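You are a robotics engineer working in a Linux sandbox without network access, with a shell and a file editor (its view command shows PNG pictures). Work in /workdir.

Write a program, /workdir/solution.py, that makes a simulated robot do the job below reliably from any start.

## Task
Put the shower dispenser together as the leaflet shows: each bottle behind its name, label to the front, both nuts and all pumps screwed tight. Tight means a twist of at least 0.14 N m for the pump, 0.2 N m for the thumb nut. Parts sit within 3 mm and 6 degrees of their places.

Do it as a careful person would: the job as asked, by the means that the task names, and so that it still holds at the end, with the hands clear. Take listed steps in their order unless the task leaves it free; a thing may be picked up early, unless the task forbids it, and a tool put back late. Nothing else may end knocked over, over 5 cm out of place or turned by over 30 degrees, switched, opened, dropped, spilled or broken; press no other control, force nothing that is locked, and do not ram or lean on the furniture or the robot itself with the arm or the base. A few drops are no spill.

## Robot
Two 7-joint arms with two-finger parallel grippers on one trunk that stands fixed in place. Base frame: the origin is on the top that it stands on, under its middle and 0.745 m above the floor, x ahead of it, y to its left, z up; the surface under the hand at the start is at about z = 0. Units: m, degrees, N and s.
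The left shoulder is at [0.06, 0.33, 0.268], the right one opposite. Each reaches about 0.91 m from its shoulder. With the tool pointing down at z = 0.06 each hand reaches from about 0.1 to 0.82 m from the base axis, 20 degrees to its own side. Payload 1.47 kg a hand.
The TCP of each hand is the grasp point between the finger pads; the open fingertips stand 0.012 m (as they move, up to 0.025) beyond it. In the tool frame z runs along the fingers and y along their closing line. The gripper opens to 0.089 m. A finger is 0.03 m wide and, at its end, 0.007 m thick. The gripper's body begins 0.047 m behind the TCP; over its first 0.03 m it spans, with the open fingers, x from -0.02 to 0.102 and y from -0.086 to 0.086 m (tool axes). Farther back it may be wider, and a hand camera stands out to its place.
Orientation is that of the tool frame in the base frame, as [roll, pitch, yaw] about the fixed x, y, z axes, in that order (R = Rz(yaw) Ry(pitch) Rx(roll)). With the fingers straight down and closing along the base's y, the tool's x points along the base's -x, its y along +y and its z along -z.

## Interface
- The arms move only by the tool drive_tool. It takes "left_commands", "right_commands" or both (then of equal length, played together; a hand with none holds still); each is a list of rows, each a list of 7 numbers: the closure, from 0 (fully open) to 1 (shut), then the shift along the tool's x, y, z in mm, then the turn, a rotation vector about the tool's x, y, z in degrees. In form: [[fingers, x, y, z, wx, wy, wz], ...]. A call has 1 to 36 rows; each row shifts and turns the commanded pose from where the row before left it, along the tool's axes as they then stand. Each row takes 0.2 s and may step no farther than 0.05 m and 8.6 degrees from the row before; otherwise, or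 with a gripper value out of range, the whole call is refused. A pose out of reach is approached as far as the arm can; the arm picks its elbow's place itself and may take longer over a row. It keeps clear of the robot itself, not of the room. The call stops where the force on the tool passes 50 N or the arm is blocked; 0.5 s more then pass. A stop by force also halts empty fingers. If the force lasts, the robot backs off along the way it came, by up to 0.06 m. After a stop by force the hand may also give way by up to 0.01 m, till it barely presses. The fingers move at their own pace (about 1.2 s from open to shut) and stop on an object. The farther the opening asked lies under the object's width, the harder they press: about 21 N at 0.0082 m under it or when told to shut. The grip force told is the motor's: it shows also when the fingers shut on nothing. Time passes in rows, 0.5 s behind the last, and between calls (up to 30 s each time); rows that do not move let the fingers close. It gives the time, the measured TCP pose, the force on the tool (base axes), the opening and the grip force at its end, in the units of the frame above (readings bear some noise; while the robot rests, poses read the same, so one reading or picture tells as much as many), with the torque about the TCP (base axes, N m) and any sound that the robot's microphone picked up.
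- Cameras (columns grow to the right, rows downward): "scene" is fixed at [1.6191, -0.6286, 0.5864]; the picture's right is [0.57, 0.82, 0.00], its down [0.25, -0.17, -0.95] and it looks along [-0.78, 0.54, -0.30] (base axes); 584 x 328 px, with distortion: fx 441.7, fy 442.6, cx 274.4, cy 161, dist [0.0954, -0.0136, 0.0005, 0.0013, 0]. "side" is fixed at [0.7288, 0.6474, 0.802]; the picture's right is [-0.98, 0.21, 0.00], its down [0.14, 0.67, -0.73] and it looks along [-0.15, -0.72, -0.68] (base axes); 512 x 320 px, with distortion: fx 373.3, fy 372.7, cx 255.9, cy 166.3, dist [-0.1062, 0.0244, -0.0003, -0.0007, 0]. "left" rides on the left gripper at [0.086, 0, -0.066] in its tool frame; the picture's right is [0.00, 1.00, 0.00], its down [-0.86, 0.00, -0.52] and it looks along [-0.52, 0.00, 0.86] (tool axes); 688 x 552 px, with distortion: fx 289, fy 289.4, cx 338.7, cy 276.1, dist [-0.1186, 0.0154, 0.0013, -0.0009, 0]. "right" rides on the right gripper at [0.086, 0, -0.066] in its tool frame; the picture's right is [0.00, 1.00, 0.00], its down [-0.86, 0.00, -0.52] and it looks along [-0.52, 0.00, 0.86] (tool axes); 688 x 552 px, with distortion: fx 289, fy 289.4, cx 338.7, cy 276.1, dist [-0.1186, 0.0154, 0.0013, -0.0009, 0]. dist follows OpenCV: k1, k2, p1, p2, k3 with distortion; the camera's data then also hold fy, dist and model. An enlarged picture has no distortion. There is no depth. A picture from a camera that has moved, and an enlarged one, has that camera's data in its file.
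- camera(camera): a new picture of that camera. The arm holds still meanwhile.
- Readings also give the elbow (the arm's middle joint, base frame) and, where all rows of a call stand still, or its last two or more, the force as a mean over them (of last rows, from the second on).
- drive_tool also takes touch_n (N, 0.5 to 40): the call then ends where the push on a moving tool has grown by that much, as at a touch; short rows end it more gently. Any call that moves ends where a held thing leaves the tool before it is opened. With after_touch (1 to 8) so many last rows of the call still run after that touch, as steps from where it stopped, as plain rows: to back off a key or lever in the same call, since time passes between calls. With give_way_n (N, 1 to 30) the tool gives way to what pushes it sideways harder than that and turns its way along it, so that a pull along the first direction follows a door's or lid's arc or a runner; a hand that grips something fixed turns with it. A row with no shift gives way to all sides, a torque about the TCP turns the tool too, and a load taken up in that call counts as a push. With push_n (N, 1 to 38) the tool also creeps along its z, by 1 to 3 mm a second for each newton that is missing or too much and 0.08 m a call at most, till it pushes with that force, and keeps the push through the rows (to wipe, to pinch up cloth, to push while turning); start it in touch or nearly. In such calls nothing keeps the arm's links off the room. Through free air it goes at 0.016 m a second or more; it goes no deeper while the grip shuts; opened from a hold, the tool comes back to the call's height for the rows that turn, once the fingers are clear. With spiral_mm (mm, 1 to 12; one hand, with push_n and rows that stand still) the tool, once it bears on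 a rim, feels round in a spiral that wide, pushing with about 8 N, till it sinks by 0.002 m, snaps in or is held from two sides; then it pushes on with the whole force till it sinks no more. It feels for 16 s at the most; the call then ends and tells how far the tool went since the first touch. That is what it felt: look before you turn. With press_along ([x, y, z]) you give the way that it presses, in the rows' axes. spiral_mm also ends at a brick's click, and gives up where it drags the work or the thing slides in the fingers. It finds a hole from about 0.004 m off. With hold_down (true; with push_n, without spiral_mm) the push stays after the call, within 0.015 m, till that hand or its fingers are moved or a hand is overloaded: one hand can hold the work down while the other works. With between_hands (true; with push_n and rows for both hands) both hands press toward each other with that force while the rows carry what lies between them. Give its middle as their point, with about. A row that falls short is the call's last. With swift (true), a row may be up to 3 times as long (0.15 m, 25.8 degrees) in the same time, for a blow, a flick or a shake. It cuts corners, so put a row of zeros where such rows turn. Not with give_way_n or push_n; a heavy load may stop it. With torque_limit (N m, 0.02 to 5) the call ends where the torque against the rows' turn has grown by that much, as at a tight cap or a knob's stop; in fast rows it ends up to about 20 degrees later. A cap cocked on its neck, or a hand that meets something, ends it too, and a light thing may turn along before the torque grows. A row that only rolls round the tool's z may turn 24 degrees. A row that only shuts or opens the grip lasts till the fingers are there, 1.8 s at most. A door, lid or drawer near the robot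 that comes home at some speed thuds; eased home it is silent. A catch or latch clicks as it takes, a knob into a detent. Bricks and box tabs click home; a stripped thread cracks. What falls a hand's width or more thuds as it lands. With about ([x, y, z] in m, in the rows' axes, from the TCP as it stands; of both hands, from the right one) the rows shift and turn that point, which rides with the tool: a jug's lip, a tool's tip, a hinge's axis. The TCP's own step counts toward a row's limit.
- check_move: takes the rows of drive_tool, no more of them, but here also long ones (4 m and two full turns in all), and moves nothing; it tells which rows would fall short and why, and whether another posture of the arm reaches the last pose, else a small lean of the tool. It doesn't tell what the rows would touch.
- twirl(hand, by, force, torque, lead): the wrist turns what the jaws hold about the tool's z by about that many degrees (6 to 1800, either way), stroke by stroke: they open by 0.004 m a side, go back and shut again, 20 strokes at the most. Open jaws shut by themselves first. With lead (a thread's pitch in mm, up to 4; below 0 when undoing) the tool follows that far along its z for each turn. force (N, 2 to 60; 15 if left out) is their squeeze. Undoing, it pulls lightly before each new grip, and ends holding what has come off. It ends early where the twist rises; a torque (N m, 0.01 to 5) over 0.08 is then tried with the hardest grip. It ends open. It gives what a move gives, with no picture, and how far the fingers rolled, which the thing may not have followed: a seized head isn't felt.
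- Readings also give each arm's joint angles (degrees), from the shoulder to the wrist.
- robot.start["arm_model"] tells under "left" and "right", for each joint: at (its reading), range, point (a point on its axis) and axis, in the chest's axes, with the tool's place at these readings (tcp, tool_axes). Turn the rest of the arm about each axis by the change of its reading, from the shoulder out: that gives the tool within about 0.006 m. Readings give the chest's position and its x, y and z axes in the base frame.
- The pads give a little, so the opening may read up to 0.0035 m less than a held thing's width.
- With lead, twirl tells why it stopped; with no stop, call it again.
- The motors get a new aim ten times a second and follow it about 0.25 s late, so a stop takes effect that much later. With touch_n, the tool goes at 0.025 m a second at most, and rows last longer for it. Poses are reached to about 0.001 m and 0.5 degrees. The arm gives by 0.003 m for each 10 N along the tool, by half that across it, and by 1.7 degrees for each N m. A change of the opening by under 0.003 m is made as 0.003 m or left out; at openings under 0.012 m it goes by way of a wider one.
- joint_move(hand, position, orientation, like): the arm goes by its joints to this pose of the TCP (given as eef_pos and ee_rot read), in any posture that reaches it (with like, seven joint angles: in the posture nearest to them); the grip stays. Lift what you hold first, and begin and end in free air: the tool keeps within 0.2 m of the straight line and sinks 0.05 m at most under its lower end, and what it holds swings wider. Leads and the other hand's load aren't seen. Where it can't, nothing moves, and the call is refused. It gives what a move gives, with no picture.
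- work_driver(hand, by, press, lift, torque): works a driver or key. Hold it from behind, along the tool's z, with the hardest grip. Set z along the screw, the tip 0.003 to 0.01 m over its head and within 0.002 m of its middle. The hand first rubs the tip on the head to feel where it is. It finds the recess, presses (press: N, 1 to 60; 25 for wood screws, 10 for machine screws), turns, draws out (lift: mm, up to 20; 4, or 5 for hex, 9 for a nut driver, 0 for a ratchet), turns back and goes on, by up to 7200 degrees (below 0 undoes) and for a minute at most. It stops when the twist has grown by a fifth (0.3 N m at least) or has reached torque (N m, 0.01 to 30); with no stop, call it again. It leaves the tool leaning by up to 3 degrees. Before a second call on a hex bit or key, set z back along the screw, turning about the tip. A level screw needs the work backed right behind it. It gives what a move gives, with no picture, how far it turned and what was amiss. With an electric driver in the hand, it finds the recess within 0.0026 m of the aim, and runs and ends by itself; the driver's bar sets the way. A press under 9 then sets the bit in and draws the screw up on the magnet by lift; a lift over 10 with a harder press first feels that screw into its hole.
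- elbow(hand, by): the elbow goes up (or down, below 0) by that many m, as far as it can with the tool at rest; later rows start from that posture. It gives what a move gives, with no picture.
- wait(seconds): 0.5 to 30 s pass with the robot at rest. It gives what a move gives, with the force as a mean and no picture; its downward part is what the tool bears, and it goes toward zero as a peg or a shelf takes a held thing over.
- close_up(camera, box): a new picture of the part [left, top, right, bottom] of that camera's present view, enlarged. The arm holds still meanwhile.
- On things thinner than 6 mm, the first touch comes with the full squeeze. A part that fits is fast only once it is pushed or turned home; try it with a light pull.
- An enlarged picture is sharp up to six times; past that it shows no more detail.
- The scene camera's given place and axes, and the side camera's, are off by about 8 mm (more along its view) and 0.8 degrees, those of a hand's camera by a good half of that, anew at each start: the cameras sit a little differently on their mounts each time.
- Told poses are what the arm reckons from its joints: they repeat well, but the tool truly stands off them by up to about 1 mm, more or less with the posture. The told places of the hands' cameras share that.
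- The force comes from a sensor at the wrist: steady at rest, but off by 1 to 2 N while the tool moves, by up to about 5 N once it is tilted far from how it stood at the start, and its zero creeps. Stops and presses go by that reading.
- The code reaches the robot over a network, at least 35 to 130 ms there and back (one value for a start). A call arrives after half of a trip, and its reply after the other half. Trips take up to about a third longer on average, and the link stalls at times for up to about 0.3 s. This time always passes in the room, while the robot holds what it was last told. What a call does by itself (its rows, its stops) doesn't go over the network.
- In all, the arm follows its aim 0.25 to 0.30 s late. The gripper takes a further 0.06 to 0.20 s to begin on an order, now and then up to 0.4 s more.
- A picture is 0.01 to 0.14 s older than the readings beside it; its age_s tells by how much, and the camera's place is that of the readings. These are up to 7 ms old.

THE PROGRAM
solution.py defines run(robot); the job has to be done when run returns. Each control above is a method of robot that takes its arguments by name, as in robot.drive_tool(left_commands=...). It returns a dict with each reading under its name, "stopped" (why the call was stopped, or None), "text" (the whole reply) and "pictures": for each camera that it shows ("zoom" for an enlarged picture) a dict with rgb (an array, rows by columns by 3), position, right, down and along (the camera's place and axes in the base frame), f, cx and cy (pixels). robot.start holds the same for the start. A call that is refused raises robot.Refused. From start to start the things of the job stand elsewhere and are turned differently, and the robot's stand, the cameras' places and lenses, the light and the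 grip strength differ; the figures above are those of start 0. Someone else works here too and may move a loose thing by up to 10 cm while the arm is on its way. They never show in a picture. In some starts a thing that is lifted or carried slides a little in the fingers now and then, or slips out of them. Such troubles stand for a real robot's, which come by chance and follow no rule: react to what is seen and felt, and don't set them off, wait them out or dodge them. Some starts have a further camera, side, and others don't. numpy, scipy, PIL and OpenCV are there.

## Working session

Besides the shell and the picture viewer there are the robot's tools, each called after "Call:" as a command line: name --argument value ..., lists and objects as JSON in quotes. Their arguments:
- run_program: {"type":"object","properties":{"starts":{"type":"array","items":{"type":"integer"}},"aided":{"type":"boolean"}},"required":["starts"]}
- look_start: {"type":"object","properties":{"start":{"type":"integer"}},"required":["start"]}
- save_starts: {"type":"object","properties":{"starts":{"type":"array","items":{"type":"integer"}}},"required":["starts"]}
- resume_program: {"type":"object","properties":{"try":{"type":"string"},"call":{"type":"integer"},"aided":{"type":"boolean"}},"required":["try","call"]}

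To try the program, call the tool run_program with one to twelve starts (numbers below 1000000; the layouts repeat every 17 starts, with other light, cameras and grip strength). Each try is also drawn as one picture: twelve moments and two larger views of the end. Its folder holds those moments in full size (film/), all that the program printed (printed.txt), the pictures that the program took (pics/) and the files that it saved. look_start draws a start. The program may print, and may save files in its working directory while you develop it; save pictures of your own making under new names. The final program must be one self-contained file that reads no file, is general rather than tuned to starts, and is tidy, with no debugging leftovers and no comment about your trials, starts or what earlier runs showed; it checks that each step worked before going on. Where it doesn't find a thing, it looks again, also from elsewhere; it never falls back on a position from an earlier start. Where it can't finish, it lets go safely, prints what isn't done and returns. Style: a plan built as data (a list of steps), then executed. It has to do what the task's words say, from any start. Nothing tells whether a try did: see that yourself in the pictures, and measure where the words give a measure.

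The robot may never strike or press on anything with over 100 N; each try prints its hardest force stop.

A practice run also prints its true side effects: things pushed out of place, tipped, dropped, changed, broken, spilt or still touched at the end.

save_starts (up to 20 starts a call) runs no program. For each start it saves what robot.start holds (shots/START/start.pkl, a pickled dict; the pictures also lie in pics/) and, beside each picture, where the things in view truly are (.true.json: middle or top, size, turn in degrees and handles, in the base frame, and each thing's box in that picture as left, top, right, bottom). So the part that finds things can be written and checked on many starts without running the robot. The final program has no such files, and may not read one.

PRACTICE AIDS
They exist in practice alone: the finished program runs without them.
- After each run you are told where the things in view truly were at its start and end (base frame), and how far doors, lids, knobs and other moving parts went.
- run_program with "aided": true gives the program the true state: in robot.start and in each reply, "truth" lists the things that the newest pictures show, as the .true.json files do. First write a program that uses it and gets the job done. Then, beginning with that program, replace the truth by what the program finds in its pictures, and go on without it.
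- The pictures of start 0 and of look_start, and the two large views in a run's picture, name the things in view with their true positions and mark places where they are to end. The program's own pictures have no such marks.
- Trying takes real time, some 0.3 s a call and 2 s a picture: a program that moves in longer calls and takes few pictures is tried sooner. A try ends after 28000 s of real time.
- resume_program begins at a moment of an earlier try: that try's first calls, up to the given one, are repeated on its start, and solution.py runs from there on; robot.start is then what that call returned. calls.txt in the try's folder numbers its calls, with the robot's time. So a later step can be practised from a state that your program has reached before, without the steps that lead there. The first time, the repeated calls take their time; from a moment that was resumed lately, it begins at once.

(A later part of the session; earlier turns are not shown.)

```bash
cd /workdir && cat src/a_base.py src/b_arm.py src/c_space.py
```

```text
"""Assemble the shower dispenser: three bottles, the locking bar, two thumb nuts, three pumps.

Poses are 4x4 matrices in the base frame. A part's frame has its origin under the middle of its
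foot, z up and x toward its front (name plates, label, nozzle). Lengths in m, angles in degrees.
"""
from contextlib import suppress
from dataclasses import dataclass, replace
from itertools import cycle, permutations, product

import cv2
import numpy as np
from scipy.spatial import ConvexHull
from scipy.spatial.transform import Rotation

# ---------------------------------------------------------------- dimensions of the kit

BOARD_TOP = 0.009
BASE_HALF, BASE_TOP = (0.045, 0.140), 0.012
POCKET_YS, POCKET_HALF, POCKET_TOP = (-0.07, 0.0, 0.07), 0.031, 0.037
POST_YS, POST_RADIUS, POST_TOP, STUD_TOP = (-0.122, 0.122), 0.007, 0.117, 0.136
BOTTLE_HALF, BOTTLE_SHOULDER, BOTTLE_TOP = 0.025, 0.105, 0.131
NECK_RADIUS, MOUTH_RADIUS = 0.012, 0.0095
BAR_HALF, BAR_THICK, BAR_REST = (0.022, 0.137), 0.006, 0.012
NUT_RADIUS, NUT_HEIGHT = 0.0123, 0.016
COLLAR_RADIUS, COLLAR_HEIGHT, HEAD_RADIUS, PUMP_TOP = 0.016, 0.016, 0.0113, 0.040
NOZZLE_REACH, TUBE_LENGTH, RACK_TOP, COLLAR_SEAT = 0.032, 0.100, 0.112, 0.1192


@dataclass(frozen=True)
class Thread:
    """Its pitch, the turn from its start until it is tight, the twist to feel, and the last pull after that."""
    pitch: float
    travel: float
    twist: float
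    last_pull: int

    @property
    def depth(self):
        return self.pitch * self.travel / 360


THREADS = {"nut": Thread(0.001, 2160, 0.22, 75), "pump": Thread(0.003, 714, 0.17, 9)}

# ---------------------------------------------------------------- the robot

FULL_OPENING = 0.0888
SHOULDER = {"left": np.array([0.06, 0.33, 0.268]), "right": np.array([0.06, -0.33, 0.268])}
WRIST_RANGE = 150
UP = np.array([0.0, 0.0, 1.0])
DOWN = np.diag([1.0, -1.0, -1.0, 1.0])


class Setback(Exception):
    """A step did not work out this time; it may be tried again."""


def wrap(angle):
    return (angle + 180) % 360 - 180


def norm(vector):
    return float(np.linalg.norm(vector))


def pose(position=(0, 0, 0), turn=(0, 0, 0)):
    """Pose from a position and a rotation vector."""
    out = np.eye(4)
    out[:3, :3] = cv2.Rodrigues(np.radians(np.array(turn, float)))[0]
    out[:3, 3] = position
    return out


def upright(position, yaw):
    return pose(position, (0, 0, yaw))


def raised(frame, height):
    return pose(UP * height) @ frame


def inverse(frame):
    return np.linalg.inv(frame)


def apply(frame, points):
    return np.asarray(points, float) @ frame[:3, :3].T + frame[:3, 3]


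def turn_of(frame):
    return Rotation.from_matrix(frame[:3, :3]).as_rotvec(degrees=True)


def heading(frame):
    """Turn about the vertical that is left when the tilt is taken out."""
    return float(np.degrees(np.arctan2(frame[1, 0] - frame[0, 1], frame[0, 0] + frame[1, 1])))


def tilt(frame):
    return float(np.degrees(np.arccos(np.clip(frame[2, 2], -1, 1))))


def tool_pose(position, yaw, lean=(0, 0, 0)):
    """Fingers down, the camera toward yaw, then leant about the tool's own axes."""
    return upright(position, yaw) @ DOWN @ pose(turn=lean)


def tool_yaw(tool):
    return heading(tool @ DOWN)


def tool_lean(tool):
    return turn_of(inverse(tool_pose((0, 0, 0), tool_yaw(tool))) @ tool)


def fingertip_reach(opening):
    """How far the fingertips stand beyond the TCP; the linkage swings on an arc."""
    return -0.0308 + np.sqrt(0.055 ** 2 - ((opening - 0.018) / 2) ** 2)


# ---------------------------------------------------------------- moving

class Link:
    """The connection to the robot, with its latest readings."""

    def __init__(self, robot):
        self.robot = robot
        self.state = dict(robot.start)

    def act(self, control, **arguments):
        try:
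            reply = getattr(self.robot, control)(**arguments)
        except self.robot.Refused as refusal:
            raise Setback(f"{control} was refused: {refusal}") from None
        self.state.update(reply)
        return reply


class Arm:
    def __init__(self, link, name):
        self.link, self.name = link, name
        self.side = 1 if name == "left" else -1
        self.closure = 0.0
        self.aim = self.tool
        self.lens = Lens()

    def read(self, key):
        return np.array(self.link.state[f"{self.name}_{key}"], float)

    @property
    def tool(self):
        turn = Rotation.from_euler("xyz", self.read("ee_rot"), degrees=True)
        return pose(self.read("eef_pos"), turn.as_rotvec(degrees=True))

    @property
    def position(self):
        return self.read("eef_pos")

    @property
    def opening(self):
        return float(self.read("opening"))

    def azimuth(self, position):
        """The tool's yaw at which the last joint is in the middle of its range."""
        offset = np.asarray(position) - SHOULDER[self.name]
        return float(np.degrees(np.arctan2(offset[1], offset[0])))

    def wrist_turn(self, tool):
        return wrap(tool_yaw(tool) - self.azimuth(tool[:3, 3]))

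    @property
    def yaw(self):
        """The aimed yaw, counted on past a half turn as the last joint counts it."""
        rough = self.azimuth(self.position) + self.side * self.read("joint angles")[6]
        return rough + wrap(tool_yaw(self.aim) - rough)

    def spare_reach(self, tool):
        axis = tool[:3, 2]
        flange = tool[:3, 3] - 0.247 * axis - SHOULDER[self.name]
        along = flange @ axis
        across = norm(flange - along * axis) - 0.076
        return min(0.640 - np.hypot(along, across), across - 0.10)

    def reaches(self, tool):
        return self.spare_reach(tool) > 0 and abs(self.wrist_turn(tool)) <= WRIST_RANGE

    def run(self, control, **arguments):
        """Call a control that leaves the aim where the tool is."""
        reply = self.link.act(control, **arguments)
        self.aim = self.tool
        return reply

    def drive(self, rows, **options):
        """Play rows of [shift in m, turn]; returns why they were stopped, or None."""
        for first in range(0, len(rows), 36):
            part = np.array(rows[first:first + 36], float)
            commands = [[self.closure, *(row[:3] * 1000).tolist(), *row[3:].tolist()] for row in part]
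            aim = self.aim
            stopped = self.run("drive_tool", **{f"{self.name}_commands": commands}, **options)["stopped"]
            if stopped:
                return stopped
            for row in part:
                aim = aim @ pose(row[:3], row[3:])
            # The readings scatter about the aim, so they correct it only in part.
            slip = inverse(self.aim) @ aim
            if norm(slip[:3, 3]) < 0.002 and norm(turn_of(slip)) < 1:
                self.aim = self.aim @ pose(0.7 * slip[:3, 3], 0.7 * turn_of(slip))
        return None

    def detour(self, first, last):
        """A waypoint that keeps a wide swing from passing close to the shoulder."""
        ends = [tool[:2, 3] - SHOULDER[self.name][:2] for tool in (first, last)]
        middle = (ends[0] + ends[1]) / 2
        radius = min(map(norm, ends))
        if norm(middle) > min(radius, 0.33) - 0.01:
            return []
        spot = np.r_[SHOULDER[self.name][:2] + middle * radius / norm(middle), first[2, 3]]
        turn = (self.wrist_turn(first) + self.wrist_turn(last)) / 2
        return [tool_pose(spot, self.azimuth(spot) + turn, (tool_lean(first) + tool_lean(last)) / 2)]

    def within_reach(self, tool):
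        """The pose, drawn in toward the shoulder as far as the arm needs."""
        inward = upright((0, 0, 0), self.azimuth(tool[:3, 3]))[:3, 0] * -0.01
        for _ in range(15):
            if self.spare_reach(tool) > 0.003 or norm(tool[:2, 3] - SHOULDER[self.name][:2]) < 0.4:
                break
            tool = pose(inward) @ tool
        return tool

    def sweep(self, targets, start, speed=0.1, spin=60, yaw=None):
        """Poses a row apart along straight legs; the wrist takes the way round that its range allows."""
        poses, here, yaw_here = [], start, self.yaw
        for target in targets:
            yaw_there = self.azimuth(target[:3, 3]) + self.wrist_turn(target) if yaw is None else yaw
            if abs(wrap(yaw_there - yaw_here)) < 20 and abs(self.wrist_turn(target)) > WRIST_RANGE:
                yaw_there = yaw_here + wrap(yaw_there - yaw_here)
            before = np.r_[here[:3, 3], yaw_here, tool_lean(here)]
            change = np.r_[target[:3, 3], yaw_there, tool_lean(target)] - before
            angle = abs(change[3]) + norm(change[4:])
            count = int(np.ceil(max(norm(change[:3]) / speed, angle / spin) / 0.2 - 1e-4))
            weights = np.r_[0.5, np.ones(count - 1), 0.5] if count > 1 else np.ones(count)
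            for share in np.cumsum(weights) / weights.sum():
                values = before + share * change
                poses.append(tool_pose(values[:3], values[3], values[4:]))
            here, yaw_here = target, yaw_there
        return poses

    def rows_through(self, targets, speed, spin, yaw=None):
        poses = [self.aim, *self.sweep(targets, self.aim, speed, spin, yaw)]
        steps = [inverse(here) @ there for here, there in zip(poses, poses[1:])]
        return [np.r_[step[:3, 3], turn_of(step)] for step in steps]

    def move(self, *targets, speed=0.2, yaw=None, brisk=False):
        """Move through free air and make sure of arriving."""
        rows = self.rows_through(targets, speed, 90 if brisk else 42, yaw)
        stopped = self.drive(rows + [np.zeros(6)] * (2 if brisk else 1), **({"swift": True} if brisk else {}))
        if not stopped and not self.stands_at(targets[-1]):
            stopped = self.drive([np.zeros(6)] * 2)
        if not stopped and not self.stands_at(targets[-1]):
            stopped = self.drive(self.rows_through(targets[-1:], 0.05, 20, yaw) + [np.zeros(6)] * 2)
        if stopped or not self.stands_at(targets[-1]):
            raise Setback(f"the {self.name} hand did not arrive ({stopped or 'out of reach'})")

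    def stands_at(self, target):
        miss = inverse(target) @ self.tool
        return norm(miss[:3, 3]) < 0.003 and norm(turn_of(miss)) < 2

    def approach(self, target, touch, speed=0.025):
        """Move slowly until something is touched; tells whether it was."""
        return self.drive(self.rows_through([target], speed, 20), touch_n=touch) is not None

    def look(self, at=None, zoom=1):
        """A picture of the hand's camera, enlarged round a point if asked."""
        view = View(self.link.act("camera", camera=self.name)["pictures"][self.name], self)
        if zoom == 1:
            return view
        size = np.array(view.rgb.shape[1::-1])
        half = size / zoom / 2
        middle = np.clip(view.pixels(at), half, size - half)
        box = [int(edge) for edge in (*(middle - half), *(middle + half))]
        return View(self.link.act("close_up", camera=self.name, box=box)["pictures"]["zoom"], self)

    def set_opening(self, opening):
        """Have the fingers go to this opening during the next move."""
        self.closure = float(np.clip(1 - opening / FULL_OPENING, 0, 1))

    def grip(self, opening=0.0):
        self.set_opening(opening)
        self.drive([np.zeros(6)])

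    def swing(self, tool):
        """Go by the joints, into the posture that has the elbow up over the line from the shoulder to the hand."""
        like = [-self.side * self.azimuth(tool[:3, 3]), 10, 0, 90, 0, 80, self.side * self.wrist_turn(tool)]
        self.run("joint_move", hand=self.name, position=tool[:3, 3].tolist(), like=[float(angle) for angle in like],
                 orientation=Rotation.from_matrix(tool[:3, :3]).as_euler("xyz", degrees=True).tolist())

    @property
    def strayed(self):
        return abs(self.read("joint angles")[2]) > 25


# ---------------------------------------------------------------- free space

def block(low, high, spacing=0.01):
    """Points over the faces of a box."""
    axes = [np.linspace(a, b, max(2, int(np.ceil(abs(b - a) / spacing)) + 1)) for a, b in zip(low, high)]
    points = np.array(list(product(*axes)))
    return points[(np.isclose(points, low) | np.isclose(points, high)).any(axis=1)]


def ring(radius, z, count=24):
    angle = np.linspace(0, 2 * np.pi, count, endpoint=False)
    return np.c_[radius * np.cos(angle), radius * np.sin(angle), np.full(count, z)]


def hand_pieces(opening):
    """The fingers, their links and the hand's body, as clouds of points in the tool frame."""
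    inner, tip = opening / 2, fingertip_reach(opening)
    knuckle = np.array([0, np.interp(opening, [0, 0.045, 0.089], [0.055, 0.071, 0.087]),
                        np.interp(opening, [0, 0.045, 0.089], [-0.041, -0.047, -0.069])])
    link = np.linspace([0, inner + 0.016, tip - 0.042], knuckle, 6)
    root = np.linspace([0, inner + 0.003, tip - 0.042], [0, 0.015, -0.06], 6)
    finger = [np.vstack([block((-0.016, inner, tip - 0.04), (0.016, inner + 0.007, tip)),
                         block((-0.010, inner + 0.007, tip - 0.04), (0.010, inner + 0.013, tip - 0.01))]),
              np.vstack([bar + (x, 0, 0) for bar in (link, root) for x in (-0.011, 0.011)])]
    round_slice = np.sign(ring(1, 0, 32)) * np.abs(ring(1, 0, 32)) ** 0.6
    body = [round_slice * (np.interp(z, [-0.145, -0.047], [0.036, 0.024]), 0.051, 0) + (0, 0, z)
            for z in np.linspace(-0.145, -0.047, 8)]
    return [*finger, *[piece * (1, -1, 1) for piece in finger],
            np.vstack([*body, block((-0.02, -0.04, -0.048), (0.02, 0.04, -0.047))])]


def hand_points(opening):
    """The outline of the hand, with its plug, camera and wrist."""
    return np.vstack([*hand_pieces(opening),
                      block((-0.056, -0.018, -0.119), (-0.033, 0.018, -0.081), 0.013),
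                      block((0.074, -0.014, -0.097), (0.109, 0.014, -0.062), 0.013),
                      np.linspace((0.036, 0, -0.118), (0.08, 0, -0.087), 6),
                      ring(0.052, -0.16), ring(0.05, -0.20), ring(0.06, -0.24), ring(0.07, -0.30)])


class Box:
    def __init__(self, frame, low, high):
        low, high = np.array(low, float), np.array(high, float)
        middle = frame @ pose((low + high) / 2)
        self.into, self.half = inverse(middle), (high - low) / 2
        extent = np.abs(middle[:3, :3]) @ self.half
        self.low, self.high = middle[:3, 3] - extent, middle[:3, 3] + extent

    def distance(self, points):
        beyond = np.abs(apply(self.into, points)) - self.half
        return np.linalg.norm(np.maximum(beyond, 0), axis=1) + np.minimum(beyond.max(axis=1), 0)


def clearance(points, boxes, enough=0.02):
    """The least distance from the points to the boxes, below zero where one is inside."""
    low, high = points.min(axis=0) - enough, points.max(axis=0) + enough
    near = [box for box in boxes if (box.low < high).all() and (box.high > low).all()]
    return min([enough] + [float(box.distance(points).min()) for box in near])


SOLIDS = {
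    "bottle": [((-BOTTLE_HALF, -BOTTLE_HALF, 0), (BOTTLE_HALF, BOTTLE_HALF, BOTTLE_SHOULDER)),
               ((-NECK_RADIUS, -NECK_RADIUS, BOTTLE_SHOULDER), (NECK_RADIUS, NECK_RADIUS, BOTTLE_TOP))],
    "bar": [((-BAR_HALF[0], -BAR_HALF[1], 0), (BAR_HALF[0], BAR_HALF[1], BAR_THICK))],
    "nut": [((-0.011, -0.011, 0), (0.011, 0.011, NUT_HEIGHT))],
    "pump": [((-0.015, -0.015, 0), (0.015, 0.015, COLLAR_HEIGHT)),
             ((-0.011, -0.011, COLLAR_HEIGHT), (0.011, 0.011, PUMP_TOP)),
             ((0, -0.004, 0.032), (NOZZLE_REACH, 0.004, 0.038)),
             ((-0.003, -0.003, -TUBE_LENGTH), (0.003, 0.003, 0))],
    "holder": [((-BASE_HALF[0], -BASE_HALF[1], 0), (BASE_HALF[0], BASE_HALF[1], BASE_TOP)),
               ((-POCKET_HALF, -0.101, 0), (POCKET_HALF, 0.101, POCKET_TOP)),
               *[((-POST_RADIUS, y - POST_RADIUS, 0), (POST_RADIUS, y + POST_RADIUS, POST_TOP)) for y in POST_YS],
               *[((-0.003, y - 0.003, 0), (0.003, y + 0.003, STUD_TOP)) for y in POST_YS]],
    "rack": [((-0.021, -0.118, 0), (0.021, 0.118, RACK_TOP))],
}


def solids(kind, frame):
    return [Box(frame, low, high) for low, high in SOLIDS[kind]]


def outline(kind):
    return np.vstack([block(low, high, 0.015) for low, high in SOLIDS[kind]])
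```

```bash
cd /workdir && cat src/d_sight.py
```

```text
# ---------------------------------------------------------------- what things look like

def drum(radius, low, high):
    return np.vstack([ring(radius, low), ring(radius, high)])


def brick(low, high, rounding=0.0):
    corners = np.array(list(product(*zip(np.add(low, rounding), np.subtract(high, rounding)))))
    ball = np.array([way for way in product((-1, 0, 1), repeat=3) if any(way)], float)
    ball *= rounding / np.linalg.norm(ball, axis=1, keepdims=True)
    return np.unique((corners[:, None] + ball).reshape(-1, 3).round(6), axis=0)


def along(loop, spacing):
    """Evenly spaced points round a loop, and its direction at each."""
    sides = np.roll(loop, -1, axis=0) - loop
    lengths = np.linalg.norm(sides, axis=1) + 1e-12
    ends = np.cumsum(lengths)
    marks = (np.arange(max(8, ends[-1] // spacing)) + 0.5) / max(8, ends[-1] // spacing) * ends[-1]
    side = np.searchsorted(ends, marks)
    ways = sides[side] / lengths[side, None]
    return loop[side] + ways * (marks - ends[side] + lengths[side])[:, None], ways


class Shape:
    """Convex pieces that make the silhouette, and rims: flat loops, each running anticlockwise
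    round what has its colour. Glossy faces, given as planes, mirror their surroundings at a slant."""

    def __init__(self, pieces, rims=(), silhouette=True, glossy=()):
        self.pieces, self.rims, self.silhouette, self.glossy = pieces, rims, silhouette, np.reshape(glossy, (-1, 4))
        faces = [np.unique(ConvexHull(piece).equations.round(6), axis=0) for piece in pieces]
        self.planes, self.firsts = np.vstack(faces), np.cumsum([0] + [len(face) for face in faces[:-1]])

    def blocks(self, eye, points, limit):
        """Whether the rays from the eye through the points enter the shape before this share of the way."""
        gap = -(self.planes[:, :3] @ eye + self.planes[:, 3]) - 0.0005
        rate = (points - eye) @ self.planes[:, :3].T + 1e-12
        enter = np.maximum.reduceat(np.where(rate < 0, gap / rate, 0), self.firsts, axis=1)
        leave = np.minimum.reduceat(np.where(rate > 0, gap / rate, limit), self.firsts, axis=1)
        return (enter < np.minimum(leave, limit)).any(axis=1)

    def edges(self, seen_from):
        """Points, directions and colour of the edges that show, given the shape's pose in a camera's frame."""
        eye = inverse(seen_from)[:3, 3]
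        spacing = max(norm(eye) / 80, 0.0015)
        slant = (self.glossy[:, :3] @ eye + self.glossy[:, 3]) / norm(eye)
        mirrors = self.glossy[(slant > -0.02) & (slant < 0.2)]
        for piece in self.pieces if self.silhouette else ():
            local = apply(seen_from, piece)
            if local[:, 2].min() > 0.01:
                flat = (local[:, :2] / local[:, 2:]).astype(np.float32)
                points, ways = along(piece[cv2.convexHull(flat, clockwise=True, returnPoints=False)[:, 0]], spacing)
                keep = ~self.blocks(eye, points, 9) & (points @ mirrors[:, :3].T + mirrors[:, 3] < -0.0052).all(axis=1)
                yield points[keep], ways[keep], None
        for rim in self.rims:
            way = eye - rim.loop.mean(axis=0)
            if way @ rim.facing > 0.2 * norm(way):
                points, ways = along(rim.loop, spacing)
                keep = ~self.blocks(eye, points, 0.99)
                yield points[keep], ways[keep], rim.colour


@dataclass(frozen=True)
class Rim:
    loop: np.ndarray
    facing: tuple = (0, 0, 1)
    colour: str = None


LABEL = np.array([(BOTTLE_HALF, y, z) for y, z in ((-0.019, 0.039), (0.019, 0.039), (0.019, 0.094), (-0.019, 0.094))])
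BAR_FACE = np.array([(x, y, 1) for x, y in ((-1, -1), (1, -1), (1, 1), (-1, 1))]) * (*BAR_HALF, BAR_THICK)
BAR_HOLES = [ring(0.014, BAR_THICK) + (0, y, 0) for y in POCKET_YS] + [ring(0.0036, BAR_THICK) + (0, y, 0) for y in POST_YS]
NECK = drum(NECK_RADIUS, BOTTLE_SHOULDER, BOTTLE_TOP)
MOUTH = Rim(ring(MOUTH_RADIUS, BOTTLE_TOP), colour="dark")

SHAPES = {
    "holder": Shape([brick((-BASE_HALF[0], -BASE_HALF[1], 0), (*BASE_HALF, BASE_TOP), 0.002),
                     *[brick((-POCKET_HALF, y - POCKET_HALF, 0), (POCKET_HALF, y + POCKET_HALF, POCKET_TOP))
                       for y in POCKET_YS]]),
    "neck": Shape([NECK], [MOUTH]),
    "bottle": Shape([brick((-BOTTLE_HALF, -BOTTLE_HALF, 0), (BOTTLE_HALF, BOTTLE_HALF, BOTTLE_SHOULDER), 0.0048), NECK],
                    [MOUTH, Rim(LABEL, (1, 0, 0), "pale")],
                    glossy=[(x, y, 0, -BOTTLE_HALF) for x, y in ((1, 0), (-1, 0), (0, 1), (0, -1))]),
    "bar": Shape([brick((-BAR_HALF[0], -BAR_HALF[1], 0), (*BAR_HALF, BAR_THICK))],
                 [Rim(BAR_FACE), *[Rim(hole[::-1]) for hole in BAR_HOLES]], silhouette=False),
    "nut": Shape([drum(NUT_RADIUS, 0.005, NUT_HEIGHT), drum(0.007, 0, 0.005)],
                 [Rim(ring(0.003, NUT_HEIGHT), colour="dark"), Rim(ring(0.003, 0)[::-1], (0, 0, -1), "dark")]),
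    "pump": Shape([drum(COLLAR_RADIUS, 0, COLLAR_HEIGHT), drum(0.005, COLLAR_HEIGHT, 0.026),
                   drum(HEAD_RADIUS, 0.026, PUMP_TOP), brick((0, -0.004, 0.032), (NOZZLE_REACH, 0.004, 0.038), 0.001)]),
}

# Hues as (red - green, green - blue) over brightness, in light that makes the work board grey.
HUES = {"orange": (0.63, 0.55), "green": (-0.56, 0.32), "blue": (-0.33, -0.58), "brass": (0.27, 0.72)}


@dataclass(eq=False)
class Part:
    name: str
    kind: str
    colour: str
    frame: np.ndarray = None
    last_seen: np.ndarray = None
    home: np.ndarray = None
    screwed: float = 0.0


class Lens:
    """How a hand camera truly sits on its mount, and how it renders the work board's colour."""

    def __init__(self):
        self.frame = np.eye(4)
        self.board = np.array([133.0, 120.0, 100.0])


class View:
    """One picture of a hand camera."""

    def __init__(self, picture, arm):
        self.rgb, self.lens = cv2.GaussianBlur(picture["rgb"].astype(np.float32), (0, 0), 0.7), arm.lens
        axes = Rotation.from_matrix(np.array([picture["right"], picture["down"], picture["along"]]).T)
        self.told = pose(picture["position"], axes.as_rotvec(degrees=True))
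        self.focal = np.array([picture["f"], picture.get("fy", picture["f"])])
        self.centre = np.array([picture["cx"], picture["cy"]])
        self.distortion = picture.get("dist", [0] * 5)
        self.hand = [apply(arm.tool, piece) for piece in hand_pieces(arm.opening)]
        self.maps, self.clear = {}, self.beside_hand()

    def renew(self):
        """Take up what has been learnt about the lens."""
        self.maps, self.clear = {}, self.beside_hand()

    @property
    def frame(self):
        return self.told @ self.lens.frame

    def project(self, local):
        """Pixels of points in the camera's frame; those beside or behind it land far outside."""
        depth = np.maximum(local[..., 2], np.hypot(local[..., 0], local[..., 1]) / 2.2 + 1e-9)
        x, y = local[..., 0] / depth, local[..., 1] / depth
        k1, k2, p1, p2, k3 = self.distortion
        r = x * x + y * y
        gain = 1 + r * (k1 + r * (k2 + r * k3))
        bent = [x * gain + 2 * p1 * x * y + p2 * (r + 2 * x * x), y * gain + p1 * (r + 2 * y * y) + 2 * p2 * x * y]
        return np.where(depth[..., None] > local[..., 2:], -1000, np.stack(bent, -1) * self.focal + self.centre)

    def pixels(self, points):
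        return self.project(apply(inverse(self.frame), points))

    def beside_hand(self):
        """An image that is 1 where the hand does not hide the scene."""
        clear = np.zeros(self.rgb.shape[:2], np.float32)
        clear[3:-3, 3:-3] = 1
        for piece in self.hand:
            pixels = self.pixels(piece)
            pixels = pixels[pixels[:, 0] > -1000]
            if len(pixels) > 2:
                cv2.fillConvexPoly(clear, cv2.convexHull(pixels.astype(np.int32)), 0)
        return cv2.erode(clear, np.ones((5, 5)))

    def map(self, colour):
        """An image that is about 1 where the picture has this colour and lower elsewhere."""
        if colour not in self.maps:
            red, green, blue = cv2.split(self.rgb / self.lens.board.astype(np.float32))
            level = (red + green + blue) / 3 + 0.05
            warm, yellow = (red - green) / level, (green - blue) / level
            if colour in HUES:
                image = 1 - np.hypot(warm - HUES[colour][0], yellow - HUES[colour][1]) / 0.6
            elif colour == "black":
                image = 1.35 * (1 - np.minimum(level, 1.5)) - 1.5 * np.maximum(np.hypot(warm, yellow + 0.07) - 0.15, 0)
            elif colour == "steel":
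                image = 0.3 + 0.5 * level - 4 * np.minimum(np.hypot(warm + 0.06, yellow + 0.16), 0.3)
            elif colour == "pale":
                image = 1 - np.hypot(warm + 0.03, yellow + 0.08) / 0.6 + 0.7 * np.minimum(level - 1, 0)
            else:
                image = -np.log(level + 0.2)
            self.maps[colour] = image.astype(np.float32)
        return self.maps[colour]


def sample(image, pixels):
    """Values of an image at any array of pixels; 0 outside it."""
    flat = np.ascontiguousarray(pixels, np.float32).reshape(-1, 2)
    grid = np.resize(flat, (len(flat) // 1000 + 1, 1000, 2)) if len(flat) else np.zeros((1, 1, 2), np.float32)
    values = cv2.remap(image, grid, None, cv2.INTER_LINEAR).reshape(-1, *image.shape[2:])
    return values[:len(flat)].reshape(*pixels.shape[:-1], *image.shape[2:])


def in_sight(view, points, others):
    """Which points are in the picture and hidden neither by the hand nor by other parts."""
    seen = sample(view.clear, view.pixels(points)) > 0.99
    for other in others:
        into = inverse(other.frame)
        seen[seen] = ~SHAPES[other.kind].blocks(apply(into, view.frame[:3, 3]), apply(into, points[seen]), 0.995)
    return seen


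# ---------------------------------------------------------------- fitting shapes to pictures

def steepest(fall, steps, near, width):
    """For each row, the place and height of the best peak of fall that is close to near."""
    peaks = (fall[:, 1:-1] >= fall[:, :-2]) & (fall[:, 1:-1] > fall[:, 2:])
    best = np.argmax(fall[:, 1:-1] * peaks / (1 + ((steps[1:-1] - near) / width) ** 2), axis=1)
    before, peak, after = (fall[np.arange(len(best)), best + k] for k in range(3))
    place = steps[1 + best] + 0.25 * np.clip((after - before) / (2 * peak - before - after + 1e-6), -1, 1)
    return place, peak * peaks[np.arange(len(best)), best]


def find_edges(view, pixels, normals, colour, reach):
    """How far out along the normals the colour ends, and how sure that is."""
    def across(offsets):
        return pixels[:, None] + normals[:, None] * offsets[..., None]

    steps = np.arange(-reach - 1, reach + 1.1, 0.5)
    clear = sample(view.clear, across(steps)) > 0.99
    fall = sample(view.map(colour), across(steps - 1)) - sample(view.map(colour), across(steps + 1))
    rough, contrast = steepest(fall * clear, steps, 0, reach)
    close = np.arange(-2, 2.1, 0.5)
    change = sample(view.rgb, across(rough[:, None] + close - 0.7)) - sample(view.rgb, across(rough[:, None] + close + 0.7))
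    fine, sharp = steepest((change * change[:, 3:6].sum(axis=1, keepdims=True)).sum(axis=2), close, 0, 2)
    return rough + fine * (sharp > 0), np.clip(contrast / 0.2 - 0.25, 0, 1) * np.where(sharp > 0, 1, 0.3)


class Edges:
    """Points on the edges that a part should show in a view, and how far off the picture has them."""

    def __init__(self, view, part, others, reach):
        seen_from = inverse(view.frame) @ part.frame
        others = [other for other in others if other is not part]
        found = [np.zeros((0, 9))]
        for points, ways, colour in SHAPES[part.kind].edges(seen_from):
            keep = in_sight(view, apply(part.frame, points), others)
            points, ways = points[keep], ways[keep]
            pixels = view.project(apply(seen_from, points))
            normals = (view.project(apply(seen_from, points + 1e-4 * ways)) - pixels) @ [[0, 1], [-1, 0]]
            normals /= np.linalg.norm(normals, axis=1, keepdims=True) + 1e-12
            found.append(np.column_stack([points, pixels, normals,
                                          *find_edges(view, pixels, normals, colour or part.colour, reach)]))
        found = np.vstack(found)
        self.points, self.pixels, self.normals = found[:, :3], found[:, 3:5], found[:, 5:7]
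        self.miss, self.weight = found[:, 7], found[:, 8]
        local = apply(seen_from, self.points)
        slope = np.stack([((view.project(local + 1e-5 * axis) - self.pixels) * self.normals).sum(axis=1) / 1e-5
                          for axis in np.eye(3)], axis=1)
        own = slope @ seen_from[:3, :3]
        self.by_part = np.hstack([rate @ part.frame[:3, :3].T for rate in (own, np.radians(np.cross(self.points, own)))])
        self.by_lens = -np.c_[slope, np.radians(np.cross(local, slope))]


def poses(positions, turns):
    out = np.tile(np.eye(4), (len(turns), 1, 1))
    out[:, :3, :3], out[:, :3, 3] = Rotation.from_rotvec(turns, degrees=True).as_matrix(), positions
    return out


def nudged(frame, changes):
    """The frame, shifted and turned on the spot by each of the changes."""
    return poses(frame[:3, 3] + changes[:, :3], changes[:, 3:]) @ pose(-frame[:3, 3]) @ frame


def fit(views, spreads, others=(), reaches=(8, 5, 3, 2, 2)):
    """Move parts and lenses, each by about its spread (three shifts, three turns, in the base's axes) at
    most, until the parts' edges lie on those in the views. Gives for each part the share of its edges that do."""
    bodies = list(spreads)
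    parts = [body for body in bodies if isinstance(body, Part)]
    starts, scale = [body.frame for body in bodies], np.concatenate([spreads[body] for body in bodies]) + 1e-9
    for reach in reaches:
        edges = {(view, part): Edges(view, part, others, reach) for view, part in product(views, parts)}
        slopes = np.vstack([np.hstack([edge.by_part * (body is part) + edge.by_lens * (body is view.lens)
                                       for body in bodies]) for (view, part), edge in edges.items()]) * scale
        miss, weight = (np.concatenate([getattr(edge, key) for edge in edges.values()]) for key in ("miss", "weight"))
        strayed = np.concatenate([np.r_[(body.frame - start)[:3, 3], turn_of(body.frame @ inverse(start))]
                                  for start, body in zip(starts, bodies)]) / scale * (scale > 1e-8)
        step = np.zeros(len(scale))
        for _ in range(6):
            trust = 0.3 * weight / (1 + ((miss - slopes @ step) / (0.25 * reach)) ** 2)
            step = np.linalg.solve(slopes.T @ (slopes * trust[:, None]) + np.eye(len(scale)),
                                   slopes.T @ (trust * miss) - strayed)
        for body, change in zip(bodies, (step * scale).reshape(-1, 6)):
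            body.frame = nudged(body.frame, change[None])[0]
    matched = {part: np.concatenate([edges[view, part].weight * (np.abs(edges[view, part].miss) < 1.3) for view in views])
               for part in parts}
    return {part: float(shares.sum() / (len(shares) + 3)) for part, shares in matched.items()}


# ---------------------------------------------------------------- searching

def pairs(xs, ys, z):
    return np.array([(x, y, z) for x, y in product(xs, ys)])


# For each kind: points inside it, which show its colour from every side, and points round it.
PROBES = {
    "holder": (pairs((-0.036, 0, 0.036), np.linspace(-0.13, 0.13, 7), 0.01),
               np.vstack([pairs((-0.065, 0.065), np.linspace(-0.13, 0.13, 5), 0),
                          pairs((-0.035, -0.02, 0.02, 0.035), (-0.16, 0.16), 0)])),
    "bottle": (np.vstack([block((-0.021, -0.021, 0.005), (0.021, 0.021, 0.1), 0.035), ring(0.009, 0.127, 8)]),
               np.vstack([ring(0.046, 0.02, 8), ring(0.046, 0.09, 8), ring(0.024, 0.13, 8)])),
    "bar": (np.vstack([pairs((-0.018, 0.018), np.linspace(-0.13, 0.13, 8), 0.005),
                       pairs((0,), (-0.1, -0.035, 0.035, 0.1), 0.005)]),
            np.vstack([pairs((-0.032, 0.032), np.linspace(-0.13, 0.13, 5), 0.005),
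                       pairs((-0.005, 0.005), (-0.148, *POCKET_YS, 0.148), 0.005)])),
    "nut": (np.vstack([ring(0.009, 0.007, 6), ring(0.009, 0.014, 6)]), ring(0.02, 0.01, 10)),
    "pump": (np.vstack([ring(0.013, 0.003, 6), ring(0.013, 0.013, 6), ring(0.008, 0.037, 6),
                        pairs(np.linspace(0.016, 0.03, 6), (0,), 0.035)]),
             np.vstack([ring(0.025, 0.008, 8), ring(0.02, 0.035, 8)[1:], ring(0.01, -0.012, 4)])),
}
HEARTS = {"holder": (0, 0, 0.01), "bottle": (0, 0, 0.06), "bar": (0, 0.035, 0.005), "nut": (0, 0, 0.009),
          "pump": (0, 0, 0.015)}


def coloured(views, colour, points):
    """For each point, the share of the views in which it lies on this colour."""
    hits, looks = 0, 0.4
    for view in views:
        pixels = view.pixels(points)
        seen = sample(view.clear, pixels)
        hits, looks = hits + seen * np.clip(sample(view.map(colour), pixels) / 0.3 - 1.2, 0, 1), looks + seen
    return hits / looks


def likeness(views, part, frames):
    """For each pose, how well the part's colour fills its shape and no more than that."""
    scores = []
    for batch in np.array_split(frames, len(frames) // 5000 + 1):
        inside, outside = (coloured(views, part.colour, probes @ batch[:, :3, :3].swapaxes(1, 2) + batch[:, None, :3, 3])
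                           for probes in PROBES[part.kind])
        scores.append(inside.mean(axis=1) - 0.6 * outside.mean(axis=1))
    return np.concatenate(scores)


def candidates(views, part, spots, turns, spread, count):
    """The likeliest poses of a part that has its heart near one of the spots and about one of the turns."""
    centred = inverse(pose(HEARTS[part.kind]))
    shares = coloured(views, part.colour, spots)
    spots = spots[np.argsort(-shares)[:min(np.count_nonzero(shares > 0.3), 60000 // len(turns))]]
    frames = poses(np.repeat(spots, len(turns), axis=0), np.tile(turns, (len(spots), 1)))
    scores = likeness(views, part, frames @ centred) if len(frames) else np.zeros(0)
    chance, found = np.random.default_rng(0), []
    while len(found) < count and scores.max(initial=0) > 0.15:
        best = frames[np.argmax(scores)]
        alike = np.einsum("nij,ij->n", frames[:, :3, :3], best[:3, :3]) > 2.2
        scores[(np.linalg.norm(frames[:, :3, 3] - best[:3, 3], axis=1) < 0.025) & alike] = 0
        for shrink in (1, 0.7, 0.5, 0.35, 0.25):
            changes = chance.normal(size=(150, 6)) * spread * shrink
            likeliest = np.argsort(-likeness(views, part, nudged(best, changes) @ centred))[:10]
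            best = nudged(best, changes[likeliest].mean(axis=0, keepdims=True))[0]
        found.append(best @ centred)
    return found
```

```bash
cd /workdir && cat src/e_bench.py
```

```text
# ---------------------------------------------------------------- where everything is

BOTTLES = {"shampoo bottle": "orange", "shower gel bottle": "green", "hand soap bottle": "blue"}
NUTS = ("thumb nut 1", "thumb nut 2")
PUMPS = ("pump 1", "pump 2", "pump 3")

LEVEL = (0.01, 0.01, 0.0005, 0, 0, 8)
STANDING = (0.01, 0.01, 0.003, 0, 0, 8)
FREE = (0.01, 0.01, 0.01, 8, 8, 8)
ON_MOUNT = (0.005, 0.005, 0.005, 0.5, 0.5, 0.5)
IN_FINGERS = (0.0015, 0.0015, 0.006, 1.5, 1.5, 1.5)

LYING = (0.01, 0.01, 0.002, 2, 2, 8)
ZOOMS = {"bottle": 1, "bar": 1, "nut": 3, "pump": 2}


def yaws(step, span=360, spin=0, tip=0):
    """Rotation vectors of a part that is spun about its axis, tipped over, and turned to each yaw."""
    angles = [(yaw, tip, spin) for yaw in range(0, span, step)]
    return Rotation.from_euler("ZYZ", angles, degrees=True).as_rotvec(degrees=True)


# The ways in which each kind comes to rest, the proper one first: its heart's height over the board, and its turns.
RESTS = {
    "bottle": [(0.06, yaws(15, 90)), (BOTTLE_HALF, yaws(15, tip=90))],
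    "bar": [(BAR_REST + 0.005, yaws(5, 180)), (0.005, yaws(5, 180))],
    "nut": [(0.009, yaws(360)), (0.007, yaws(360, tip=180)), (NUT_RADIUS, yaws(30, tip=90)), (0.0114, yaws(30, tip=42))],
    "pump": [(RACK_TOP + 0.015, yaws(20)), (0.016, yaws(20, spin=60, tip=90)), (0.016, yaws(20, spin=-60, tip=90))],
}


def upside_down(height):
    return pose((0, 0, height), (180, 0, 0))


class Bench:
    """What is known of the holder and the parts; a part that is lost has no frame."""

    def __init__(self):
        self.holder = Part("holder", "holder", "black")
        self.parts = {name: Part(name, "bottle", colour) for name, colour in BOTTLES.items()}
        self.parts["locking bar"] = Part("locking bar", "bar", "steel")
        self.parts.update({name: Part(name, "nut", "brass") for name in NUTS})
        self.parts.update({name: Part(name, "pump", "black") for name in PUMPS})
        self.pockets, self.fitted, self.fixtures = {}, set(), []
        self.holder_in_doubt = False

    @property
    def known(self):
        return [part for part in (self.holder, *self.parts.values()) if part.frame is not None]

    def obstacles(self, without=None):
        mast = Box(np.eye(4), (-0.1, -0.05, 0), (0.125, 0.05, 0.6))
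        if not self.fixtures:
            return [mast, Box(np.eye(4), (-1, -1, -0.1), (1, 1, 0.27))]
        return [mast, *self.fixtures, *[box for part in self.known if part is not without
                                        for box in solids(part.kind, part.frame)]]

    def spot_holder(self, views):
        """The holder's rough pose, front and back not told apart, or None."""
        spots = pairs(np.arange(0.15, 0.85, 0.015), np.arange(-0.6, 0.6, 0.015), BOARD_TOP + HEARTS["holder"][2])
        best, found = 0.45, None
        for frame in candidates(views, self.holder, spots, yaws(10, 180), (0.008, 0.008, 0, 0, 0, 5), 4):
            for view in views:
                trial = replace(self.holder, frame=frame)
                match = fit([view], {trial: LEVEL}, reaches=(10, 8, 5, 3))[trial]
                match *= in_sight(view, apply(trial.frame, PROBES["holder"][0]), []).mean()
                if match > best:
                    best, found = match, trial.frame
        return found

    def calibrate(self, views):
        """Learn each camera's colours and true place from the holder, and read its name plates."""
        board = apply(self.holder.frame, pairs((-0.075, -0.065, 0.065, 0.08, 0.095), np.linspace(-0.13, 0.13, 27), 0))
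        lenses = list(dict.fromkeys(view.lens for view in views))
        for lens in lenses:
            lens.board = np.median(np.vstack([sample(view.rgb, view.pixels(board))[in_sight(view, board, [])]
                                              for view in views if view.lens is lens] + [lens.board]), axis=0)
        for reaches in ((12, 8, 5), (4, 3, 2, 2)):
            match = fit(views, {self.holder: LEVEL, **dict.fromkeys(lenses, ON_MOUNT)}, reaches=reaches)
            for view in views:
                view.renew()
        return match[self.holder] > 0.7 and self.read_plates(views)

    def read_plates(self, views):
        """The name plates mark the holder's front, and each has the colour of its bottle."""
        readings = []
        for frame in (self.holder.frame, self.holder.frame @ pose(turn=(0, 0, 180))):
            facing = [view for view in views if apply(inverse(frame), view.frame[:3, 3])[0] > 0.06]
            plates = [apply(frame, block((0.0315, y - 0.024, 0.018), (0.0315, y + 0.024, 0.026), 0.004)) for y in POCKET_YS]
            for names in permutations(BOTTLES) if facing else ():
                shown = [max(sample(view.map(BOTTLES[name]), view.pixels(plate)).mean() for view in facing)
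                         for name, plate in zip(names, plates)]
                readings.append((np.mean(shown), frame, names))
        shown, frame, names = max(readings, key=lambda reading: reading[0], default=(-1, None, None))
        if shown < 0.1:
            return False
        self.holder.frame, self.pockets = frame, dict(zip(names, POCKET_YS))
        self.fixtures = [Box(frame, (-1, -1, -0.1), (1, 1, -BOARD_TOP)), Box(frame, (-0.1, -0.36, -0.1), (0.19, 0.36, 0)),
                         Box(frame, (-0.5, -0.5, 0), (-0.125, 0.5, 0.20)), Box(frame, (-0.5, -0.5, 0), (-0.16, 0.5, 0.28))]
        return True

    def spots(self, part, heights):
        """Places where the part's heart may be, away from other things of its colour."""
        step = 0.012 if part.kind == "bottle" else 0.006
        grid = np.meshgrid(np.arange(-0.2, 0.28, step), np.arange(-0.5, 0.5, step), heights)
        spots = apply(self.holder.frame, np.stack(grid, axis=-1).reshape(-1, 3))
        for other in self.known:
            if other is not part and other.colour == part.colour:
                for box in solids(other.kind, other.frame):
                    spots = spots[box.distance(spots) > 0.01]
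        return spots

    def best_fit(self, part, views, frames, spread=None):
        """Fit the part from each of the poses; gives how well the best one does, and where it ends."""
        best = (0, None)
        for frame in frames:
            trial = replace(part, frame=frame)
            if part.kind == "bar" and tilt(frame) > 90:
                trial.frame = frame @ upside_down(BAR_THICK)
            if part.kind == "bottle":
                self.turn_to_label(trial, views)
            score = fit(views, {trial: spread or (LYING if tilt(frame) > 2 else STANDING)}, self.known)[trial]
            score += likeness(views, trial, trial.frame[None])[0] if score > 0.55 else 0
            best = max(best, (score, trial.frame), key=lambda result: result[0])
        return best

    def find(self, part, views, hints=(), fallen=False):
        """Search the views for a part that stands or, if allowed for, has fallen; tells whether it was found."""
        part.frame, frames = None, list(hints)
        spread = (0.005, 0.005, 0, 0, 0, 3 if part.kind == "bar" else 10)
        for height, turns in RESTS[part.kind][:None if fallen else 1]:
            frames += candidates(views, part, self.spots(part, height), turns, spread, 3)
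        score, frame = self.best_fit(part, views, frames)
        if fallen and score < 1.45:
            spots, turns = self.spots(part, np.arange(0, 0.16, 0.008)), Rotation.random(500, random_state=0)
            frames = candidates(views, part, spots, turns.as_rotvec(degrees=True), (0.005,) * 3 + (12,) * 3, 8)
            askew = self.best_fit(part, views, frames + [frame] * (frame is not None), FREE)
            if askew[0] > score + 0.05:
                score, frame = askew
        part.frame = frame if score > 1.05 else None
        return score > 1.05

    def turn_to_label(self, bottle, views):
        """Turn a bottle's frame to the face that bears the label; tells whether that face is sure."""
        faces, marks = [bottle.frame @ pose(turn=(0, 0, angle)) for angle in (0, 90, 180, 270)], []
        others = [other for other in self.known if other.name != bottle.name]
        for face in faces:
            label = apply(face, block((BOTTLE_HALF, -0.012, 0.045), (BOTTLE_HALF, 0.012, 0.075), 0.008))
            total, weight = 0, 0
            for view in views:
                way, seen = view.frame[:3, 3] - label.mean(axis=0), in_sight(view, label, others)
                slant = way @ face[:3, 0] / norm(way)
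                if slant > 0.22 and seen.mean() > 0.5:
                    pale, own = (sample(view.map(colour), view.pixels(label[seen])) for colour in ("pale", bottle.colour))
                    total, weight = total + np.median(pale - own) * slant ** 2, weight + slant ** 2
            marks.append(total / weight if weight else np.nan)
        second, first = np.argsort(np.nan_to_num(marks, nan=0.3))[-2:]
        bottle.frame = faces[first]
        return marks[first] > 0.5 or (np.isnan(marks[first]) and marks[second] < 0.1)

    def settle(self, views):
        """Fit the lenses and everything found to all the views at once, and note where the rack is."""
        lenses = dict.fromkeys((view.lens for view in views), ON_MOUNT)
        spreads = {part: LEVEL if part.kind != "pump" else STANDING for part in self.known}
        fit(views, {**spreads, **lenses}, self.known, reaches=(3, 2, 2))
        for names, axis in ((NUTS, 1), (PUMPS, 0)):
            frames = sorted((self.parts[name].frame for name in names),
                            key=lambda frame: (inverse(self.holder.frame) @ frame)[axis, 3])
            for name, frame in zip(names, frames):
                self.parts[name].frame = frame
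        for part in self.parts.values():
            part.home = part.frame
        first, _, last = (self.parts[name].frame[:3, 3] for name in PUMPS)
        middle, line = (first + last) / 2 - UP * RACK_TOP, last - first
        self.fixtures += solids("rack", upright(middle, np.degrees(np.arctan2(line[1], line[0])) + 90))

    def lose(self, part, where=None):
        part.last_seen, part.frame = part.frame if where is None else where, None
        self.fitted.discard(part)

    def recheck(self, part, view, spread=LEVEL):
        """Fit a part afresh to a close view; gives the share of its edges that match."""
        trial = replace(part, frame=part.frame)
        match = fit([view], {trial: spread}, [other for other in self.known if other is not part])[trial]
        part.frame = trial.frame if match > 0.35 else part.frame
        return match

    def move_holder(self, frame):
        for part in self.fitted:
            part.frame = frame @ inverse(self.holder.frame) @ part.frame
        self.holder.frame = frame

    def follow_holder(self, views):
        """Take up a small shift of the holder, as these views see it."""
        trial, parts = replace(self.holder), self.known[1:]
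        match = fit(views, {trial: (0.002, 0.002, 0.0003, 0, 0, 0.4)}, parts, reaches=(5, 3, 2))[trial]
        if match > 0.6:
            self.move_holder(trial.frame)
        elif match < 0.45 and sum(len(Edges(view, trial, parts, 2).points) for view in views) > 40:
            self.holder_in_doubt = True
            raise Setback("the holder is not where it was seen")

    def regain_holder(self, views):
        """Find the holder again after it has been moved."""
        for frame in (self.holder.frame, self.spot_holder(views)):
            if frame is None:
                continue
            if abs(wrap(heading(frame) - heading(self.holder.frame))) > 90:
                frame = frame @ pose(turn=(0, 0, 180))
            trial, before = replace(self.holder, frame=frame), self.holder.frame
            self.move_holder(frame)
            self.holder_in_doubt = fit(views, {trial: LEVEL}, self.known[1:])[trial] < 0.65
            self.move_holder(before if self.holder_in_doubt else trial.frame)
            if not self.holder_in_doubt:
                return
        raise Setback("the holder is not to be found")

    def in_fingers(self, part, view, tool):
        """Fit a held part, which may have slid along the fingers."""
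        trials = [replace(part, frame=pose(tool[:3, 2] * slide) @ part.frame)
                  for slide in (0, 0.003, -0.003, 0.006, 0.009, 0.012)]
        matches = [fit([view], {trial: IN_FINGERS}, reaches=(8, 6, 4, 3, 2))[trial] for trial in trials]
        best = int(np.argmax(np.array(matches) - 0.01 * np.arange(len(trials))))
        if matches[best] > 0.45:
            part.frame = trials[best].frame

    def bottle_under(self, pump):
        pocket = POCKET_YS[PUMPS.index(pump.name)]
        return next(self.parts[name] for name, y in self.pockets.items() if y == pocket)

    def follow_neck(self, pump, view):
        """A bottle has some play in its pocket, so see where the neck for this pump is."""
        bottle = self.bottle_under(pump)
        neck = replace(bottle, kind="neck")
        others = [other for other in self.known if other is not bottle]
        if fit([view], {neck: (0.002, 0.002, 0.0005, 0, 0, 0)}, others, reaches=(6, 4, 3, 2))[neck] > 0.5:
            bottle.frame = neck.frame

    def goal(self, part):
        """Where a part belongs; for a nut or a pump, where it rests on the start of its thread."""
        holder = self.holder.frame
        if part.kind == "bottle":
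            return holder @ pose((0, self.pockets[part.name], BASE_TOP))
        if part.kind == "bar":
            return holder @ pose((0, 0, POST_TOP))
        thread = THREADS[part.kind]
        if part.kind == "nut":
            return holder @ pose((0, POST_YS[NUTS.index(part.name)], POST_TOP + BAR_THICK + thread.depth))
        seat = apply(self.bottle_under(part).frame, (0, 0, COLLAR_SEAT + thread.depth))
        return upright(seat, heading(holder) + wrap(thread.travel))

    def in_place(self, part):
        miss = inverse(self.goal(part)) @ part.frame
        depth = THREADS[part.kind].depth if part.kind in THREADS else 0
        turn = wrap(2 * heading(miss)) / 2 if part.kind == "bar" else heading(miss)
        return (norm(miss[:2, 3]) < 0.004 and -depth - 0.003 < miss[2, 3] < 0.003 and tilt(miss) < 5
                and (abs(turn) < 8 or part.kind == "nut" or part.screwed > 0))

    def screwed_down(self, part):
        height = part.frame[2, 3] - self.goal(part)[2, 3] + THREADS[part.kind].depth
        return self.in_place(part) and height < 0.0025

    def free_spots(self, part):
        """Bare places on the board where a fallen part can be stood up, the nearest first."""
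        spots = apply(self.holder.frame, pairs(np.arange(-0.05, 0.16, 0.04), np.arange(-0.32, 0.22, 0.04), 0))
        boxes = self.obstacles(without=part) + solids("bar", self.parts["locking bar"].home)
        room = np.array(list(product(*[np.linspace(-0.04, 0.04, 5)] * 2, (0.008, 0.015, 0.03, 0.06, 0.1))))
        spots = [spot for spot in spots if clearance(room + spot, boxes) > 0.005]
        return [pose(spot) for spot in sorted(spots, key=lambda spot: norm(spot - part.frame[:3, 3]))]
```

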